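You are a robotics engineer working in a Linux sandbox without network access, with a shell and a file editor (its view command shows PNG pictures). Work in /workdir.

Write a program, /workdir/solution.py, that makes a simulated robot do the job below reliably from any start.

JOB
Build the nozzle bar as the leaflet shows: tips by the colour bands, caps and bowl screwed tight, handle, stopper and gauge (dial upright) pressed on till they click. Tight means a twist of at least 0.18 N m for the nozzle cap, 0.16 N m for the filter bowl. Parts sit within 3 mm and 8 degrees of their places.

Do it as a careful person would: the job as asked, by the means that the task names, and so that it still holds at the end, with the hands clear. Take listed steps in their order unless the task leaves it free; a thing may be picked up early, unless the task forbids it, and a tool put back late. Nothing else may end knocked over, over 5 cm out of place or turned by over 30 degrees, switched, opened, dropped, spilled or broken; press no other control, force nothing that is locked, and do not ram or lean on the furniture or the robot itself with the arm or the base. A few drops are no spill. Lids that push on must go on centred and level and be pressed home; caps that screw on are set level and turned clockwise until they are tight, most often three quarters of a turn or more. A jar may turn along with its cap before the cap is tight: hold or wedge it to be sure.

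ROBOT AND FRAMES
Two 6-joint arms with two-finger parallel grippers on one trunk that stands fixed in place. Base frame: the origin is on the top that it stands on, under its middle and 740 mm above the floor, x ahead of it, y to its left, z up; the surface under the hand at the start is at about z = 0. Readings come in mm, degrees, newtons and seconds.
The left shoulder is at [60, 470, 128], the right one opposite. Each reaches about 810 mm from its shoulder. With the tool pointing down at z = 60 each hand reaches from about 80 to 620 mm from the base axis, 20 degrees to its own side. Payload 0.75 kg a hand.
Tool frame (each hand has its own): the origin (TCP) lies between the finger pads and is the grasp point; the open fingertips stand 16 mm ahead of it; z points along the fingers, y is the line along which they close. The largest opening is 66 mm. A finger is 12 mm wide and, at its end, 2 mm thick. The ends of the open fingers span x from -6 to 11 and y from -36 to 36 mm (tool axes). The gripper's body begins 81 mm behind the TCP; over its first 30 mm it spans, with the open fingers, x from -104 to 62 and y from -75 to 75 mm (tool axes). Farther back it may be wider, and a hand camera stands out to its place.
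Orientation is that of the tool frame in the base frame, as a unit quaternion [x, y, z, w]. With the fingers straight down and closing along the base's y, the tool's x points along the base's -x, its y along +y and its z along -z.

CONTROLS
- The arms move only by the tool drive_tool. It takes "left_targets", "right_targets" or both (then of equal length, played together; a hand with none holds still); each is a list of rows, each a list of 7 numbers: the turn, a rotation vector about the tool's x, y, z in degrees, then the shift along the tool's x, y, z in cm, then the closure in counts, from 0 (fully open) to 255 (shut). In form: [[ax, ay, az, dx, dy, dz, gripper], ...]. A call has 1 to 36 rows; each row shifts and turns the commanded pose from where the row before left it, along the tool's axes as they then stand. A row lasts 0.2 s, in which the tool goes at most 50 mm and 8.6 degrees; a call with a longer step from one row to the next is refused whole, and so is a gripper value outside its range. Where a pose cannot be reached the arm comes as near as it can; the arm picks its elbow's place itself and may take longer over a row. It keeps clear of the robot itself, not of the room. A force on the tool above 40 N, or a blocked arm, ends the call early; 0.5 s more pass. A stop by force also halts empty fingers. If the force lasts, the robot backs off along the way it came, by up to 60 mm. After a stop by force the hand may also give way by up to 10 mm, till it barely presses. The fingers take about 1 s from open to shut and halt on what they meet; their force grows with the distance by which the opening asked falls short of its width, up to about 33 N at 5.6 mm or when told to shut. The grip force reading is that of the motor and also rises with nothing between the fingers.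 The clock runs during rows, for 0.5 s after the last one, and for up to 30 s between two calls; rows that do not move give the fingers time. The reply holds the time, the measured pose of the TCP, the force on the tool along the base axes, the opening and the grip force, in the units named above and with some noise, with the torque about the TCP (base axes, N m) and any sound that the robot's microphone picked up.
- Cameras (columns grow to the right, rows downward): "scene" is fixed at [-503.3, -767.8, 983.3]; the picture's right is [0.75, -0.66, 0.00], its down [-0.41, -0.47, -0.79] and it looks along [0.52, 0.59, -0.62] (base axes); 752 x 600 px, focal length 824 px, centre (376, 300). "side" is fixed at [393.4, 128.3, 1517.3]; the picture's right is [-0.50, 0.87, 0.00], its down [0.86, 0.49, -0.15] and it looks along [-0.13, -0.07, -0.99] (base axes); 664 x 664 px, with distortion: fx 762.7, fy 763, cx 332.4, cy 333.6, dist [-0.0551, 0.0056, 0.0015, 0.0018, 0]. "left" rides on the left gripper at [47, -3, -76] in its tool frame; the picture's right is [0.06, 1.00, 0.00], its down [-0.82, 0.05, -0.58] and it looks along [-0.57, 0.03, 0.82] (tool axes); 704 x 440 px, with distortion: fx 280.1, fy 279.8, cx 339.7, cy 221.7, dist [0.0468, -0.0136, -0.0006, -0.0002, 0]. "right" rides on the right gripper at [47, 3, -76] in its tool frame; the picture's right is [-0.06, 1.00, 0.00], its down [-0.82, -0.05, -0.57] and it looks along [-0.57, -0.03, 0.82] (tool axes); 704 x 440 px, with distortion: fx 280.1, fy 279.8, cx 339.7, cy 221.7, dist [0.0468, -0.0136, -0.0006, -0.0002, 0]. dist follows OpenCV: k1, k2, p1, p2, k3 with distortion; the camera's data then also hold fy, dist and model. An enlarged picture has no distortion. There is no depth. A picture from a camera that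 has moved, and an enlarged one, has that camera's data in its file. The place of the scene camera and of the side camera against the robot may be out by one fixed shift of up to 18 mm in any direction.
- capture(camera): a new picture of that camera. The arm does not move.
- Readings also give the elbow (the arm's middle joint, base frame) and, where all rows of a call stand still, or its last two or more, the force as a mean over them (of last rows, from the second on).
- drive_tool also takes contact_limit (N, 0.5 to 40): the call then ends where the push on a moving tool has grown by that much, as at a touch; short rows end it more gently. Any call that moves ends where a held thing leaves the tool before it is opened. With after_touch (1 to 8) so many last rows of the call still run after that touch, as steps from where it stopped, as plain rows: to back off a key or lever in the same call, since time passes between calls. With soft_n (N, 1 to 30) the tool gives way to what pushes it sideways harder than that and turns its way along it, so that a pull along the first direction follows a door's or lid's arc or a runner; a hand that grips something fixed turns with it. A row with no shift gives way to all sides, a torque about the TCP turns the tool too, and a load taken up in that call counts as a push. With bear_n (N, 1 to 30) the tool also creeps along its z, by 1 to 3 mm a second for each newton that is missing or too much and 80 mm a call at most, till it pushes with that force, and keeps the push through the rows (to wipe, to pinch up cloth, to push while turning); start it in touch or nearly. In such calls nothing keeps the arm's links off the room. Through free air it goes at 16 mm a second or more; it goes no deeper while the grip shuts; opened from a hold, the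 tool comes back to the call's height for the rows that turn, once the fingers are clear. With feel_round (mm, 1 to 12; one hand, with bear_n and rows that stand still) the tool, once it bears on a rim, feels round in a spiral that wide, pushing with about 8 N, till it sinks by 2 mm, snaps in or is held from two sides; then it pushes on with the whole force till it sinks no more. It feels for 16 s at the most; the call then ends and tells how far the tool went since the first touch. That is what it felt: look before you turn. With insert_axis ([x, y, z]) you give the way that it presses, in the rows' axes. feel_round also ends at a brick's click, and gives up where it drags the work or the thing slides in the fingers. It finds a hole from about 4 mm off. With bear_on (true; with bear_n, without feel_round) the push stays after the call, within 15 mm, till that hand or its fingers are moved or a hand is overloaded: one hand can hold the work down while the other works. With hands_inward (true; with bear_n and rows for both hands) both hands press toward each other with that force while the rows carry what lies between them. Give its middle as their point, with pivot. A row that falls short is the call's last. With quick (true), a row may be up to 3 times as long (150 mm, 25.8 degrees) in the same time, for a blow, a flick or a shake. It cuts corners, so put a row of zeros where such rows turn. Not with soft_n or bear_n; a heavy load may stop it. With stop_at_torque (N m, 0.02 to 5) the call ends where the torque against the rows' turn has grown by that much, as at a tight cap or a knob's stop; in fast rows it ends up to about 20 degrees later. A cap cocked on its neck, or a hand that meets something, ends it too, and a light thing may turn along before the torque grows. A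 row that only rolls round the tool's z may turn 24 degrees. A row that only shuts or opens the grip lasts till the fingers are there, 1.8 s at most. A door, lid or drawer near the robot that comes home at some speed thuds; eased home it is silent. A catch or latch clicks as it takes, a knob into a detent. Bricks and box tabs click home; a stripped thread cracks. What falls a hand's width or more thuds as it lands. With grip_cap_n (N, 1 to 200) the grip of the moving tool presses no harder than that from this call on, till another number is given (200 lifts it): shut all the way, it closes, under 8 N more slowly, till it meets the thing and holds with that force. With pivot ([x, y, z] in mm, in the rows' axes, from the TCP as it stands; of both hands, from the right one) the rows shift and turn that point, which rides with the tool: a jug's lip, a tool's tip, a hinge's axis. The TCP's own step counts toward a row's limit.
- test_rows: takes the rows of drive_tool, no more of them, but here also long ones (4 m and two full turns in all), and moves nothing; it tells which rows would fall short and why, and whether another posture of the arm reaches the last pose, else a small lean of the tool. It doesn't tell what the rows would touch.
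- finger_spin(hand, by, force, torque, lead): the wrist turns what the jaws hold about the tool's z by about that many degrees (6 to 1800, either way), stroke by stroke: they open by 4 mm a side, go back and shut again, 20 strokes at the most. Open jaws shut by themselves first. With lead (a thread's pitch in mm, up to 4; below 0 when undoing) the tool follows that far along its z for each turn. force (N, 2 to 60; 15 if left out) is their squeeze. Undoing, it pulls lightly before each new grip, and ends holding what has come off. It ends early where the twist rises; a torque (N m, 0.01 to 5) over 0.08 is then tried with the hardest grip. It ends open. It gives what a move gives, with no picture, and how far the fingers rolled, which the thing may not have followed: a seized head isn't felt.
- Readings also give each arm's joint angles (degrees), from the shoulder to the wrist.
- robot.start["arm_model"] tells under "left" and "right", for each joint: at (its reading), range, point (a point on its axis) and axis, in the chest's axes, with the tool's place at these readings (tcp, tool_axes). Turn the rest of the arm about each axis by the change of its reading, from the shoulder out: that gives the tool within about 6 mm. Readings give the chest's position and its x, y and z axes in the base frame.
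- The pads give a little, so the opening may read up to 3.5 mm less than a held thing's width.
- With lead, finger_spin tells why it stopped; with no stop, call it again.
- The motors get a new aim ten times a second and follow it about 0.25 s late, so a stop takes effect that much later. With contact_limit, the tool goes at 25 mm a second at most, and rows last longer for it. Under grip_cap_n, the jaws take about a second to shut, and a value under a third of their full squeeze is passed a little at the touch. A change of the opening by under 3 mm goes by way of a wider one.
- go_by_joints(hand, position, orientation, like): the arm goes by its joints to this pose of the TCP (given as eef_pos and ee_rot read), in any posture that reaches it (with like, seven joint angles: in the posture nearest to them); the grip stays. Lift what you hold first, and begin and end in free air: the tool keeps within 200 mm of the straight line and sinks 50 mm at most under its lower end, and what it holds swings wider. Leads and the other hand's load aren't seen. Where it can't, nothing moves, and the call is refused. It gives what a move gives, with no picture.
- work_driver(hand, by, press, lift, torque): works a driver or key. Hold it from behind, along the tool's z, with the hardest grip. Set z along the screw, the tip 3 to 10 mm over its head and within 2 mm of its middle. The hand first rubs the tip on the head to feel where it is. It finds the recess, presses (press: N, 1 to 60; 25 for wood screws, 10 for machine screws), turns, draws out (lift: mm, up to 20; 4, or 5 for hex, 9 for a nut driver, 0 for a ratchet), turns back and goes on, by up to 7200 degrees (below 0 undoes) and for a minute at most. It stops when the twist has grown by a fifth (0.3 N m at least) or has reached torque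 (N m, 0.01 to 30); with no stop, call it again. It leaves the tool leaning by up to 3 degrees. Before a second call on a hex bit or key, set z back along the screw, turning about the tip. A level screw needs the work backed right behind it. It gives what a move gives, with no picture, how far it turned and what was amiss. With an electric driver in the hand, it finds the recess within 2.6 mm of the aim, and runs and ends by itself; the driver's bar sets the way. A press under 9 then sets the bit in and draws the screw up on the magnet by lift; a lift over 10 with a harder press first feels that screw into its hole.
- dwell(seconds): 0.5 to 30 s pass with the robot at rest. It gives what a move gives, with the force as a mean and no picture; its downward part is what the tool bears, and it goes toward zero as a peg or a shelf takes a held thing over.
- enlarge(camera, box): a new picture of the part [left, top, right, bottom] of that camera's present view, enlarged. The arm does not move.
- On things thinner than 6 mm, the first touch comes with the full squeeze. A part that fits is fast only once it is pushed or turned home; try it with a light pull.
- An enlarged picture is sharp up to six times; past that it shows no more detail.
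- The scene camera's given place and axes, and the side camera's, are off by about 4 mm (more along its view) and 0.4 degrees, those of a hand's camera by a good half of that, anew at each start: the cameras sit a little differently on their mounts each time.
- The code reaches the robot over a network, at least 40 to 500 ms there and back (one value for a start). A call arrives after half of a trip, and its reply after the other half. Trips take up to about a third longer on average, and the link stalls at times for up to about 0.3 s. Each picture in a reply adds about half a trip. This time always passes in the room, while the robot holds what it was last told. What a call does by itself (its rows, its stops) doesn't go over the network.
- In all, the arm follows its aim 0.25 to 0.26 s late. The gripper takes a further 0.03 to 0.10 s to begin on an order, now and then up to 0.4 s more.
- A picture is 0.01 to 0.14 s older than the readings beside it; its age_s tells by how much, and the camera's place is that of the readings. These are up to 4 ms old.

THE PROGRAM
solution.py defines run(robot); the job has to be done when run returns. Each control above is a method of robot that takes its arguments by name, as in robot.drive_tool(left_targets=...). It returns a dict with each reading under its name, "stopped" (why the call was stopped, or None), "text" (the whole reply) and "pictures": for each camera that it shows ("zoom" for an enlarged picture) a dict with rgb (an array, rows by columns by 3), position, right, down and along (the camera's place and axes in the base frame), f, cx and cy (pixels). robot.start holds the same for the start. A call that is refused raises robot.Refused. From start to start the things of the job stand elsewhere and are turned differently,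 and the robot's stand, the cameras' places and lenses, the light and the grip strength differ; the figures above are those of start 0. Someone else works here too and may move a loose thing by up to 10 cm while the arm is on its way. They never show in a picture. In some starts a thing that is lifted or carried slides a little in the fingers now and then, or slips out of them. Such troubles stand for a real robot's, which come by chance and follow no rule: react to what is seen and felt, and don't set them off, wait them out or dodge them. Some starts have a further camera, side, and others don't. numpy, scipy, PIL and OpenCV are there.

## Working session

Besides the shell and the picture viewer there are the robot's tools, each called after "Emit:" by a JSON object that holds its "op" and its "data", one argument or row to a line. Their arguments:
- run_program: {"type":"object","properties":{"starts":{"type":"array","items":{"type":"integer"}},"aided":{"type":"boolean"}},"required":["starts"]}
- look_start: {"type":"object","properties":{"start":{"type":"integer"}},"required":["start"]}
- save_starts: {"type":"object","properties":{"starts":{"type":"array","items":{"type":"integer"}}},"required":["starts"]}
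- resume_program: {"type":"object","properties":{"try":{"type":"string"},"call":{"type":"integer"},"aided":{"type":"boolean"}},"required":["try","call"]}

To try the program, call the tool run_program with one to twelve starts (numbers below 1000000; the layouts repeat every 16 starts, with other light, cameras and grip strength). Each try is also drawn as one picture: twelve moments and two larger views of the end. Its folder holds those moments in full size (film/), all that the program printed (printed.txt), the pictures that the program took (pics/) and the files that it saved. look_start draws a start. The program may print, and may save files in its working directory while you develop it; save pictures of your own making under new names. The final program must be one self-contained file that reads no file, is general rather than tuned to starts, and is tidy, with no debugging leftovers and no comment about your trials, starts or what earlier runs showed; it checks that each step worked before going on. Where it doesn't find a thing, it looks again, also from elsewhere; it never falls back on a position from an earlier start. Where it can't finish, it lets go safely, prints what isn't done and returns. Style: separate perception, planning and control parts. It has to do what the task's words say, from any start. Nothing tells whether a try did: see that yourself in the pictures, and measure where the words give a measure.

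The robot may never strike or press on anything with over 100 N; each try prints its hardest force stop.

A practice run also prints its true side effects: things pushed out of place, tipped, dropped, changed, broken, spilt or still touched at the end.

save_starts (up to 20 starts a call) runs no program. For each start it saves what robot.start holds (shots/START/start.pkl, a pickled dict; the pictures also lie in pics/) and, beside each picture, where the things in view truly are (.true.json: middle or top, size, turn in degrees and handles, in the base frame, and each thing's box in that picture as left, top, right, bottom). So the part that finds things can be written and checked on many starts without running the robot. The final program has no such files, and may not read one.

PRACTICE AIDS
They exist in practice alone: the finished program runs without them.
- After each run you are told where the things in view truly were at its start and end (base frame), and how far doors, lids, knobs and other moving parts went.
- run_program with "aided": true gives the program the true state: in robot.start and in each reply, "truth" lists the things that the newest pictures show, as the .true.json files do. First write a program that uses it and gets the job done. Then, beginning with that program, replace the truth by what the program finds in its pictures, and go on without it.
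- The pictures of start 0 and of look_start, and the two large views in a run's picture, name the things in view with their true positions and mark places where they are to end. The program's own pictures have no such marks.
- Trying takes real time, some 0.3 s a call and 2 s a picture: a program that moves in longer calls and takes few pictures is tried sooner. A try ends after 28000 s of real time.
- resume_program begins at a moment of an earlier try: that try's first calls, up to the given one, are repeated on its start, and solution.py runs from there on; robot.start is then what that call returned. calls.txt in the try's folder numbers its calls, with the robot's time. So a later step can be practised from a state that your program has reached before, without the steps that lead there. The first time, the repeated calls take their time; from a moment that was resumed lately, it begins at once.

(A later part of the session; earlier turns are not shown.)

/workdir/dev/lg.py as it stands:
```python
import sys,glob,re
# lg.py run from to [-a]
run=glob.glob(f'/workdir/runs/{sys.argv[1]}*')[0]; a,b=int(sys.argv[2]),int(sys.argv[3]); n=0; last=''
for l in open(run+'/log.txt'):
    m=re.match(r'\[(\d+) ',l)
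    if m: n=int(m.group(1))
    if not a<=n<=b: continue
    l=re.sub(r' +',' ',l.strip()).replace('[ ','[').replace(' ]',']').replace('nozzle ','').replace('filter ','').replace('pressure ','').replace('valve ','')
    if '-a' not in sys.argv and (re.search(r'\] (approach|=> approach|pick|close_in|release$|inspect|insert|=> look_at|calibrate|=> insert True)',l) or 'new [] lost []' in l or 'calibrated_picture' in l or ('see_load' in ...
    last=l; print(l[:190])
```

```bash
cd /workdir; python3 dev/lg.py 022_start20 28 400 | grep -v -E "follow|see_load|sight_socket|_inspect" | cut -c1-175
```

```text
[28 66] move left [483.3 192. 90.8] t176.0 y159.1 None
[32 71] examine 033 strainer@[485.7 191.6 0.3] t0.3 y-0.0 moved [-0.4 0.1 0.8]
[32 71] choose_grasp G(left lean4 w20 o35 c0.5)
[35 74] fit 034_pinpoint score 0.51 n 196 chg [-0. 0. 0.2 0.2 0. -0.1]
[35 74] settle miss [0.7 -0.2 -4.] F [0.1 -0.5 1.2]
[36 76] settle miss [0.5 0.3 -0.1] F [0.3 -0.7 2.1]
[37 78] grip F [0.4 -0.6 3.9] z 40.7 open 18.2
[37 78] => close_in strainer@[485.7 191.7 0.5] t0.5 y-0.1
[39 80] choose_placing P(False [210. 60. 0.] t0.0 y-36.5 c9.0)
[39 80] set_down [210. 60. 0.] t0.0 y-36.5
[39 80] move left [210.6 58.9 65.2] t177.6 y122.5 strainer@[2.9 0. 40.1] t177.6 y159.0
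[42 85] stock 039 0.8s 16 new ['gauge@[175.9 79.5 3.2] t48.8 y-21.2'] lost []
[42 85] => set_down False
[42 85] choose_placing P(False [110. 140. 0.] t0.0 y-48.0 c9.0)
[42 85] set_down [110. 140. 0.] t0.0 y-48.0
[42 85] move left [110.3 138.6 65.1] t177.7 y110.8 strainer@[2.9 -0.1 40.] t177.7 y158.8
[45 90] stock 042 0.2s 17 new ['cap@[268.1 -223.1 15.6] t91.0 y-157.1'] lost []
[46 92] settle miss [1. 0.6 -0.1] F [0.1 0. 1.7]
[49 97] => release strainer@[109.3 137.9 -0.6] t0.3 y-48.1
[49 97] => set_down True
[49 97] ==== ADVANCE strainer 3 try 2
[49 97] choose_grasp G(left lean4 w20 o35 c0.5)
[49 97] move left [109.3 141.8 91.] t176.0 y110.8 None
[53 100] examine 044 strainer@[109.1 139.1 -0.7] t0.5 y0.3 moved [-0.1 0.3 0.5]
[53 100] choose_grasp G(left lean4 w20 o35 c0.5)
[56 104] fit 045_pinpoint score 0.51 n 198 chg [-0.1 0.2 0.3 0.1 0.1 0.1]
[56 104] settle miss [-0.5 0.9 -4.] F [-0.6 0.5 0.4]
[57 106] settle miss [0.6 0. -1.] F [0.7 -0.5 0.5]
[58 107] grip F [-0.8 -0.7 5.] z 41.0 open 18.2
[58 107] => close_in strainer@[109.1 139.3 -0.4] t0.6 y0.4
[60 109] choose_placing P(False [110. 140. 0.] t0.0 y0.4 c9.0)
[60 109] set_down [110. 140. 0.] t0.0 y0.4
[60 109] move left [110.4 138.5 66.6] t177.3 y110.8 strainer@[3.5 0.1 41.5] t177.3 y110.4
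[64 114] settle miss [-1.2 -1.9 0.3] F [0.1 0.1 1.7]
[67 120] => release strainer@[110.4 137.7 -0.7] t0.5 y0.6
[67 120] => set_down True
[67 120] ==== ADVANCE strainer 3 try 3
[67 120] choose_grasp G(left lean4 w20 o35 c0.5)
[67 120] move left [109.3 141.8 91.] t176.0 y110.8 None
[71 122] examine 052 strainer@[110.1 139.3 -0.8] t0.6 y-0.0 moved [-0.1 0.6 0.5]
[71 122] choose_grasp G(left lean4 w20 o35 c0.5)
[74 126] fit 053_pinpoint score 0.52 n 196 chg [-0. 0. 0.3 0.2 0. 0.1]
[74 126] settle miss [1.3 -0.7 -3.3] F [0.9 -0.1 0.2]
[77 131] settle miss [-0.1 -0.3 0.6] F [-0.7 0.1 1.7]
[78 132] grip F [0.5 0. 2.6] z 40.0 open 18.2
[78 132] => close_in strainer@[110.1 139.4 -0.5] t0.8 y0.0
[80 134] choose_placing P(False [110. 140. 0.] t0.0 y-1.4 c9.0)
[80 134] set_down [110. 140. 0.] t0.0 y-1.4
[80 134] move left [110.7 138.2 65.3] t177.2 y110.9 strainer@[3.8 0.6 40.2] t177.2 y112.2
[84 139] settle miss [-0.3 -2. 0.] F [0.9 -0.7 0.5]
[87 144] => release strainer@[110.5 139.7 -0.7] t0.1 y-1.5
[87 144] => set_down True
[87 144] ==== ADVANCE strainer 3 try 4
[87 144] choose_grasp G(left lean4 w20 o35 c0.5)
[87 144] move left [109.3 141.8 91.] t176.0 y110.8 None
[91 147] examine 060 strainer@[110.4 141. -1.] t0.6 y-0.1 moved [-0.2 0.5 0.4]
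[91 147] choose_grasp G(left lean5 w20 o35 c0.5)
[94 151] fit 061_pinpoint score 0.52 n 199 chg [-0.1 -0.1 0.4 0.1 0. -0.]
[94 151] settle miss [1.1 -0.4 -2.4] F [0.3 -0.8 0.9]
[95 154] settle miss [-0.5 -0.9 -0.2] F [1. -0.3 1.4]
[96 155] grip F [0.2 -0.3 2.6] z 39.9 open 17.8
[96 155] => close_in strainer@[110.2 140.9 -0.6] t0.8 y-0.1
[98 157] choose_placing P(True [430. 35. 54.] t0.0 y3.5 c1.9)
[98 157] move left [429.9 34.4 136.3] t177.0 y113.0 strainer@[2.5 -0.4 40.2] t177.0 y109.5
[106 168] settle miss [0.5 -0.2 -1.2] F [0.3 -1.4 1.5]
[113 175] settle miss [-1.3 1.8 -0.] F [5.2 -6. 1.1]
[115 182] feel_in F [3.2 -2.5 4.9] z 99.1 open 18.2 stopped in row 3 (left hand): it sank and bears again, or is held from two sides; the commanded pose is now the measured on
[120 190] => release strainer@[435.3 33.7 59.] t1.5 y3.2
[121 190] ==== ADVANCE yellow tip 3 try 1
[121 190] choose_grasp G(left lean4 w13 o28 c0.5)
[121 190] move left [305.5 183. 91.7] t176.0 y112.0 None
[125 194] examine 077 yellow tip@[306.8 178.3 10.7] t0.1 y-2.4 moved [0.2 -0.3 -0.4]
[125 194] choose_grasp G(left lean4 w13 o28 c0.5)
[128 199] fit 078_pinpoint score 0.32 n 176 chg [0.1 -0.1 -0.4 0.2 0.2 -0.]
[128 199] settle miss [-1.2 -0.2 -4.9] F [-0.9 -0.3 0.6]
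[130 203] settle miss [-0.1 -0.8 0.3] F [-0.3 -0.3 0.7]
[131 204] grip F [0.7 -0.2 7.1] z 40.3 open 10.9
[131 204] => close_in yellow tip@[306.9 178.2 10.3] t0.3 y-2.4
[133 206] choose_placing P(True [430. 35. 80.] t0.0 y59.0 c1.5)
[133 206] move left [430.8 34.8 133.7] t175.8 y173.1 yellow tip@[3. 0.2 29.6] t175.8 y114.0
[139 215] settle miss [0.3 -0.2 0.5] F [-3.7 4.3 -0.9]
[146 222] settle miss [-0. 0.5 0.] F [0.6 -2.2 0.7]
[151 228] => release yellow tip@[434.1 35.7 80.9] t0.8 y58.7
[152 228] ==== ADVANCE cap 3 try 1
[152 228] choose_grasp G(left lean6 w32 o47 c0.8)
[152 228] move left [277.2 437.2 73.3] t174.0 y-163.5 None
[156 235] examine 094 cap@[280.9 436.8 -2.3] t0.2 y-0.6 moved [0.1 -0.1 0.1]
[156 235] choose_grasp G(left lean6 w32 o47 c0.7)
[158 238] fit 095_pinpoint score 0.50 n 345 chg [-0.2 0.3 0.2 0. 0. 0.]
[158 238] settle miss [-1. -0.3 -3.7] F [0. -0.4 0.6]
[161 242] settle miss [0.8 -0.1 0.6] F [1. -0.8 1.5]
[162 244] grip F [-0.6 0.3 3.9] z 21.2 open 30.7
[162 244] => close_in cap@[280.6 437.1 -2.1] t0.2 y-0.6
[164 246] choose_placing P(True [430. 35. 74.] t0.0 y-37.7 c1.3)
[164 246] move left [428.5 35.4 146.] t174.5 y158.1 cap@[0.6 0.1 23.] t174.5 y-164.1
[172 257] settle miss [-0.1 1.4 2.3] F [-1.3 2.1 -0.3]
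[176 261] settle miss [0.4 -0.2 -0.3] F [4. -6.1 0.7]
[179 284] feel_in F [-7.9 5.3 6.2] z 97.3 open 30.0
[183 288] => release cap@[435.1 34.9 74.7] t0.9 y-37.5
[184 288] ==== ADVANCE cap 3 try 2
[184 288] screw cap 3
[184 288] move left [428.9 35.6 147.3] t178.0 y158.1 None
[188 292] fit 110_pinpoint score 0.40 n 324 chg [4. 2.2 1.5 -0.1 -0.2 0.1]
[189 294] settle miss [1.4 0.3 -2.1] F [-2.8 3.7 -0.6]
[190 296] settle miss [-0.1 0.9 0.3] F [4.3 -5.7 0.]
[191 297] grip F [-3.1 3.4 -4.5] z 98.5 open 30.0
[191 297] => close_in cap@[434.8 34.3 74.8] t0.0 y-37.3
[193 303] turn 150 wound 149 twist 0.06 F [-5.6 5. 1.3] [433.6 33.5 108.4] open 31.4
[195 310] turn 150 wound 298 twist 0.11 F [-4. 2.9 0.5] [433.8 34.3 100.] open 30.4
[197 318] turn 150 wound 447 twist 0.07 F [-5.5 5.9 -1.7] [433.7 34.7 98.] open 30.4
[199 325] turn 150 wound 596 twist 0.04 F [2.3 -2.9 4.1] [433.8 34.2 100.6] open 30.4
[201 333] turn 150 wound 746 twist 0.07 F [1.7 -2.8 1.2] [433.7 34.1 95.1] open 30.4
[203 340] turn 150 wound 895 twist 0.10 F [-6.1 5.5 -0.1] [433.5 34.1 99.6] open 30.4
[205 347] turn 150 wound 1044 twist 0.10 F [-3.8 2.7 0.3] [433.7 34.5 97.8] open 30.4
[207 352] turn 150 wound 1091 twist -0.15 F [-2.7 4.3 -0.2] [434.3 34.7 93.7] open 30.4 stopped in row 4 (left hand): the torque
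[219 367] tighten True drag 0.08 [0.18, 0.23, 0.26, 0.31, 0.23, 0.25, 0.16, 0.17, 0.27, 0.31, 0.42] wound 1117 twist 0.42 F [2.6 -3.7 0.5] [436.2 35.8 90.3] open 30.0
[222 370] ==== ADVANCE screen try 1
[222 370] choose_grasp G(left lean18 w24 o39 c2.9)
[222 370] move left [489. 33.5 103.4] t162.0 y147.7 None
[225 377] stock 114 0.6s 16 new ['gauge@[424.2 1.7 23.2] t92.6 y179.2'] lost []
[226 377] examine 115 screen@[508.9 23.1 1.6] t1.2 y0.1 moved [-0.6 0.2 0.8]
[226 377] choose_grasp G(left lean17 w24 o39 c2.6)
[229 381] fit 116_pinpoint score 0.47 n 290 chg [-0.6 0.7 1.6 -0.1 -0.4 -3.8]
[231 383] settle miss [0.1 -0.6 2.2] F [5.3 -5. -0.4]
[234 388] settle miss [-0.2 -0.4 -0.7] F [-3.5 2.8 -0.8]
[235 389] grip F [-4.3 5.1 0.3] z 57.5 open 22.4
[235 389] => close_in screen@[508.2 23.8 3.2] t1.6 y-3.7
[237 391] choose_placing P(True [430. 315. 56.] t0.0 y21.6 c0.7)
[237 391] move left [427.4 315.4 143.2] t164.1 y168.9 screen@[12.6 -0.1 53.8] t164.1 y146.3
[245 402] settle miss [-1.3 1.1 0.6] F [0.8 -0.3 0.7]
[250 407] settle miss [-0.1 -0.1 1.5] F [-1.1 1. 0.1]
[255 414] => release screen@[432.2 315.8 55.9] t1.4 y21.9
[256 414] ==== ADVANCE bowl try 1
[256 414] choose_grasp G(left lean0 w49 o64 c0.1)
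[256 414] move left [509.2 430.5 100.7] t179.9 y-172.7 None
[260 419] examine 132 bowl@[506.2 428.8 -1.7] t0.1 y0.1 moved [0.5 -0. -0.3]
[260 419] choose_grasp G(left lean0 w49 o64 c0.0)
[262 422] fit 133_pinpoint score 0.39 n 307 chg [0.1 -0.2 0. -0.2 -0. -0.]
[263 423] settle miss [0.4 -0.1 -0.3] F [0.2 -0.5 0.1]
[266 427] settle miss [-0.5 0.6 -0.] F [4.3 -0.6 -0.7]
[267 429] grip F [3.1 -0.8 0.1] z 50.5 open 47.5
[267 429] => close_in bowl@[506.3 428.6 -1.7] t0.1 y0.1
[269 431] choose_placing P(True [430. 315. 63.5] t0.0 y-3.2 c0.1)
[269 431] move left [430.3 314.8 183.6] t179.9 y-176.1 bowl@[0.3 0.3 51.6] t179.9 y-172.8
[272 436] settle miss [-0.1 0.2 -0.9] F [0. -0.5 1.6]
[276 440] settle miss [0. -0.1 -0.1] F [1. -0.5 1.7]
[281 449] => release bowl@[429.9 315.7 62.6] t0.3 y-3.2
[282 449] ==== ADVANCE bowl try 2
[282 449] screw bowl
[282 449] move left [427.9 316.2 164.3] t180.0 y-176.1 None
[286 453] fit 148_pinpoint score 0.27 n 308 chg [2.7 -0.2 0.3 0.2 -0.2 -0.1]
[287 455] settle miss [0.7 -0.5 -1.6] F [-0.5 -0.2 0.8]
[288 457] settle miss [-0. -0. -0.6] F [-0.1 -0.1 0.8]
[289 458] grip F [-0.5 -0.7 4.6] z 114.6 open 47.5
[289 458] => close_in bowl@[430.1 315.8 62.6] t0.0 y-4.1
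[291 465] turn 150 wound 149 twist 0.06 F [-1.1 -1.9 -0.2] [429.1 314.9 111.] open 49.2
[293 473] turn 150 wound 298 twist 0.08 F [-1.5 -1.3 -0.5] [429.5 314.4 110.3] open 49.2
[295 480] turn 150 wound 447 twist 0.11 F [-0.7 -1.8 1.2] [428.9 315.1 108.7] open 48.8
[297 487] turn 150 wound 596 twist 0.08 F [-0.5 -1.4 0.4] [429.1 314.5 108.2] open 48.8
[299 493] turn 150 wound 745 twist 0.09 F [-1. -0.4 -0.2] [429.1 314.9 107.9] open 48.8
[301 499] turn 150 wound 895 twist 0.11 F [-1.9 -0.6 4.5] [429. 315.7 107.] open 48.2
[303 507] turn 150 wound 1044 twist 0.07 F [-0.4 -0.8 1.6] [429.3 314.8 106.4] open 47.9
[305 512] turn 150 wound 1071 twist -0.24 F [-0.8 0.7 -0.4] [429.4 316. 105.7] open 47.9 stopped in row 4 (left hand): the torque
[313 521] tighten True drag 0.09 [0.27, 0.31, 0.3, 0.35, 0.34, 0.31, 0.89] wound 1086 twist 0.89 F [0.3 -0.8 1.3] [429.2 315.7 105.7] open 47.5
The bar is built.
```

```bash
cd /workdir; python3 dev/lg.py 022_start1 28 600 | grep -E "ADVANCE|choose_pl|turn |tighten|feel_in|^[a-z]|new \['" | cut -c1-150
```

```text
[39 80] choose_placing P(False [170. -20. 0.] t0.0 y-25.3 c9.0)
[42 84] stock 037 0.5s 13 new ['stopper@[173.8 -7.9 0.5] t0.2 y0.0'] lost []
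[42 84] choose_placing P(False [230. 0. 0.] t0.0 y-18.2 c9.0)
[49 96] ==== ADVANCE strainer 3 try 2
[60 110] choose_placing P(False [230. 0. 0.] t0.0 y-0.1 c9.0)
[67 120] ==== ADVANCE strainer 3 try 3
[79 133] choose_placing P(False [230. 0. 0.] t0.0 y-0.2 c9.0)
[86 143] ==== ADVANCE strainer 3 try 4
[98 157] choose_placing P(False [230. 0. 0.] t0.0 y-0.8 c9.0)
[105 168] ==== ADVANCE strainer 3 try 5
[117 181] choose_placing P(False [230. 0. 0.] t0.0 y1.0 c9.0)
[124 191] ==== ADVANCE strainer 3 try 6
[139 208] choose_placing P(False [230. 0. 0.] t0.0 y0.2 c9.0)
[146 218] ==== ADVANCE strainer 3 try 7
[160 234] choose_placing P(False [230. 0. 0.] t0.0 y-0.7 c9.0)
[167 245] ==== ADVANCE strainer 3 try 8
[170 247] stock 089 0.5s 15 new ['screen@[689.2 -383.7 11.7] t89.0 y156.5'] lost []
[182 262] choose_placing P(False [230. 0. 0.] t0.0 y-0.2 c9.0)
[189 273] ==== ADVANCE strainer 3 try 9
[206 292] choose_placing P(False [230. 0. 0.] t0.0 y0.2 c9.0)
[213 302] ==== ADVANCE strainer 3 try 10
[227 318] choose_placing P(False [230. 0. 0.] t0.0 y1.1 c9.0)
[234 328] ==== ADVANCE strainer 3 try 11
[246 342] choose_placing P(False [230. 0. 0.] t0.0 y0.7 c9.0)
[253 352] ==== ADVANCE strainer 3 try 12
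[271 373] choose_placing P(False [230. 0. 0.] t0.0 y0.8 c9.0)
[278 383] ==== ADVANCE strainer 3 try 13
[293 400] choose_placing P(False [230. 0. 0.] t0.0 y-0.4 c9.0)
[300 410] ==== ADVANCE strainer 3 try 14
[311 423] choose_placing P(False [230. 0. 0.] t0.0 y1.3 c9.0)
[320 436] ==== ADVANCE strainer 3 try 15
[336 454] choose_placing P(False [230. 0. 0.] t0.0 y-1.0 c9.0)
[343 464] ==== ADVANCE strainer 3 try 16
[355 478] choose_placing P(True [420. 10. 54.] t0.0 y-24.9 c2.0)
[366 493] ==== ADVANCE yellow tip 3 try 1
[379 510] choose_placing P(True [420. 10. 80.] t0.0 y5.0 c1.4)
[389 522] ==== ADVANCE cap 3 try 1
[400 538] choose_placing P(True [420. 10. 74.] t0.0 y-36.2 c1.3)
[412 555] ==== ADVANCE cap 3 try 2
[426 576] turn 150 wound 149 twist 0.07 F [-4.9 3.9 0.5] [421.9 10.5 95.7] open 31.1
[428 584] turn 150 wound 298 twist 0.02 F [-2.6 3.5 0.4] [422. 10.4 87.5] open 30.4
[430 591] turn 150 wound 447 twist 0.04 F [2.7 -4.2 -0.3] [422.5 8.6 85.8] open 30.4
[432 598] turn 150 wound 597 twist 0.09 F [3.5 -5.8 2.6] [422.3 9.1 85.3] open 30.1
[434 605] turn 150 wound 746 twist 0.08 F [-0.4 -1.9 0.4] [422.2 9.4 85.1] open 30.1
[436 613] turn 150 wound 895 twist 0.07 F [1.1 -2.2 3.2] [422.3 9.5 90.5] open 30.1
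[438 620] turn 150 wound 1044 twist 0.04 F [-1.8 0.6 -0.1] [422. 9.8 86.8] open 30.4
[440 625] turn 150 wound 1095 twist -0.17 F [-1.9 4.7 0.2] [422.5 10.2 82.1] open 30.1 stopped in row 4 (left hand): the torque
[445 632] tighten True drag 0.07 [0.25, 0.28, 0.35, 0.38] wound 1103 twist 0.38 F [-4.4 4.6 -0.1] [422.3 10.8 81.7] open 30.4
[448 635] ==== ADVANCE screen try 1
[460 652] choose_placing P(True [420. 290. 56.] t0.0 y-113.1 c0.4)
[472 670] ==== ADVANCE bowl try 1
[485 685] choose_placing P(True [420. 290. 63.5] t0.0 y-13.4 c0.1)
[499 708] feel_in F [-0.2 -0.8 -1.5] z 113.0 open 47.6 stopped in row 3 (left hand): it sank and bears again, or is held from two sides; the commanded
[504 712] ==== ADVANCE bowl try 2
[513 728] turn 150 wound 149 twist 0.11 F [-2.5 -0.8 1.5] [420. 290.2 111.6] open 49.3
[515 736] turn 150 wound 298 twist 0.07 F [-0.4 -0.3 0.6] [419.9 290.5 108.6] open 49.0
[517 742] turn 150 wound 448 twist 0.06 F [0.5 -0.3 0.7] [420.1 290.2 108.2] open 49.0
[519 749] turn 150 wound 597 twist 0.06 F [-1.4 -1.2 1.1] [420.1 290. 107.5] open 49.0
[521 755] turn 150 wound 746 twist 0.08 F [-0.7 -1. 1.2] [420.3 290. 106.9] open 48.6
[523 761] turn 150 wound 895 twist 0.10 F [-1.5 -1. 0.5] [420.2 290.6 106.1] open 48.3
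[525 768] turn 150 wound 1044 twist 0.05 F [-1.5 -0.1 -0.6] [420.1 290.4 105.4] open 47.9
[527 773] turn 150 wound 1072 twist -0.32 F [-0.1 -0.3 0.9] [419.3 289.7 105.2] open 47.9 stopped in row 4 (left hand): the torque
[533 781] tighten True drag 0.08 [0.28, 0.31, 0.31, 0.36, 0.36] wound 1083 twist 0.36 F [-1.1 -0.3 0.2] [420. 290.5 105.2] open 47.2
```

```bash
cd /workdir && ls -la src dev && wc -l src/*
```

```text
dev:
total 6340
drwxr-xr-x 4 agent agent   4096 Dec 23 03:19 .
drwxr-xr-x 8 agent agent   4096 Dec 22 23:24 ..
drwxr-xr-x 2 agent agent   4096 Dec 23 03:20 __pycache__
-rw-r--r-- 1 agent agent    578 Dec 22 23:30 armerr.py
-rw-r--r-- 1 agent agent   7757 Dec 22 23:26 bar.pkl
-rw-r--r-- 1 agent agent    487 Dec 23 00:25 build.py
-rw-r--r-- 1 agent agent 122589 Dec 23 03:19 built.py
-rw-r--r-- 1 agent agent   2834 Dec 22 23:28 colstat.py
-rw-r--r-- 1 agent agent 107170 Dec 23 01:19 det.pkl
-rw-r--r-- 1 agent agent   6181 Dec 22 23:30 dims.py
-rw-r--r-- 1 agent agent    339 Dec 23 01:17 ed.py
-rw-r--r-- 1 agent agent   1065 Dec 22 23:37 fdims.py
-rw-r--r-- 1 agent agent   1693 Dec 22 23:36 fric.py
-rw-r--r-- 1 agent agent   8865 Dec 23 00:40 jd.pkl
-rw-r--r-- 1 agent agent   4230 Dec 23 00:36 jdims.py
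-rw-r--r-- 1 agent agent   2320 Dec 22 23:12 kin.py
-rw-r--r-- 1 agent agent    752 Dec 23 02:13 lg.py
-rw-r--r-- 1 agent agent   1175 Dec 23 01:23 lib.py
-rw-r--r-- 1 agent agent    718 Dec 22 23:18 mont.py
drwxr-xr-x 3 agent agent   4096 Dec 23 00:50 old
-rw-r--r-- 1 agent agent   3617 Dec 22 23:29 pdims.py
-rw-r--r-- 1 agent agent    640 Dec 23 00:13 plot.py
-rw-r--r-- 1 agent agent   1895 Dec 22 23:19 rough.py
-rw-r--r-- 1 agent agent    449 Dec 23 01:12 sheet.py
-rw-r--r-- 1 agent agent   1054 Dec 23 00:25 spy.py
-rw-r--r-- 1 agent agent    243 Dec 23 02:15 t_band.py
-rw-r--r-- 1 agent agent   1546 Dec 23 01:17 t_det.py
-rw-r--r-- 1 agent agent    974 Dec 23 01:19 t_det2.py
-rw-r--r-- 1 agent agent   1121 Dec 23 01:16 t_furn.py
-rw-r--r-- 1 agent agent   1238 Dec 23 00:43 t_geo.py
-rw-r--r-- 1 agent agent   2313 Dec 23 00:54 t_plan.py
-rw-r--r-- 1 agent agent    519 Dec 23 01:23 t_plan2.py
-rw-r--r-- 1 agent agent    859 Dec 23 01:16 t_rack.py
-rw-r--r-- 1 agent agent   1711 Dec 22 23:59 t_reach.py
-rw-r--r-- 1 agent agent    361 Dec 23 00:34 t_shots.py
-rw-r--r-- 1 agent agent    786 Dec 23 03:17 t_stock.py
-rw-r--r-- 1 agent agent    510 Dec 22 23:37 t_survey.py
-rw-r--r-- 1 agent agent    211 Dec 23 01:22 t_worlds.py
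-rw-r--r-- 1 agent agent  13229 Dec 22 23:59 truebar.pkl
-rw-r--r-- 1 agent agent 764776 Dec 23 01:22 world0.pkl
-rw-r--r-- 1 agent agent 730294 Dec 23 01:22 world11.pkl
-rw-r--r-- 1 agent agent 752377 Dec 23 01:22 world12.pkl
-rw-r--r-- 1 agent agent 713550 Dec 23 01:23 world13.pkl
-rw-r--r-- 1 agent agent 752788 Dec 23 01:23 world14.pkl
-rw-r--r-- 1 agent agent 804467 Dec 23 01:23 world5.pkl
-rw-r--r-- 1 agent agent 734755 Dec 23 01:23 world6.pkl
-rw-r--r-- 1 agent agent 746259 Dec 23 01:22 world9.pkl
-rw-r--r-- 1 agent agent   4672 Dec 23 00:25 x1.py
-rw-r--r-- 1 agent agent   1287 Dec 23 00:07 x_common.py
-rw-r--r-- 1 agent agent   9124 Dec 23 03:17 x_log.py
-rw-r--r-- 1 agent agent   7109 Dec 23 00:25 x_manip.py
-rw-r--r-- 1 agent agent    403 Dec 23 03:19 x_only.py
-rw-r--r-- 1 agent agent    723 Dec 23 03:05 x_reach.py
-rw-r--r-- 1 agent agent    809 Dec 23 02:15 x_rows.py
-rw-r--r-- 1 agent agent     66 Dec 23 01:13 x_scan.py
-rw-r--r-- 1 agent agent   1569 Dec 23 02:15 x_spin.py
-rw-r--r-- 1 agent agent    890 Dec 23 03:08 x_stairs.py

src:
total 148
drwxr-xr-x 2 agent agent  4096 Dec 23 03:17 .
drwxr-xr-x 8 agent agent  4096 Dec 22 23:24 ..
-rw-r--r-- 1 agent agent   562 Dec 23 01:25 00_head.py
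-rw-r--r-- 1 agent agent  2417 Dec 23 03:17 10_geometry.py
-rw-r--r-- 1 agent agent  8240 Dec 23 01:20 20_solids.py
-rw-r--r-- 1 agent agent  8145 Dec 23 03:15 30_models.py
-rw-r--r-- 1 agent agent 12404 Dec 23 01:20 40_fit.py
-rw-r--r-- 1 agent agent  4710 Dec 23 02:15 50_survey.py
-rw-r--r-- 1 agent agent 10371 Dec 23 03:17 55_parts.py
-rw-r--r-- 1 agent agent  3271 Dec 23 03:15 57_world.py
-rw-r--r-- 1 agent agent  3207 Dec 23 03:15 60_linkage.py
-rw-r--r-- 1 agent agent 18915 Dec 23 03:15 65_planner.py
-rw-r--r-- 1 agent agent 11867 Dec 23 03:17 70_arm.py
-rw-r--r-- 1 agent agent  7430 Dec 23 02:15 75_crew.py
-rw-r--r-- 1 agent agent  2411 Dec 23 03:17 78_turner.py
-rw-r--r-- 1 agent agent 13619 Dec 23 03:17 80_fitter.py
-rw-r--r-- 1 agent agent  5489 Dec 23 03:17 90_job.py
    17 src/00_head.py
   103 src/10_geometry.py
   158 src/20_solids.py
   161 src/30_models.py
   246 src/40_fit.py
    96 src/50_survey.py
   197 src/55_parts.py
    61 src/57_world.py
    61 src/60_linkage.py
   358 src/65_planner.py
   250 src/70_arm.py
   165 src/75_crew.py
    61 src/78_turner.py
   310 src/80_fitter.py
   126 src/90_job.py
  2370 total
```

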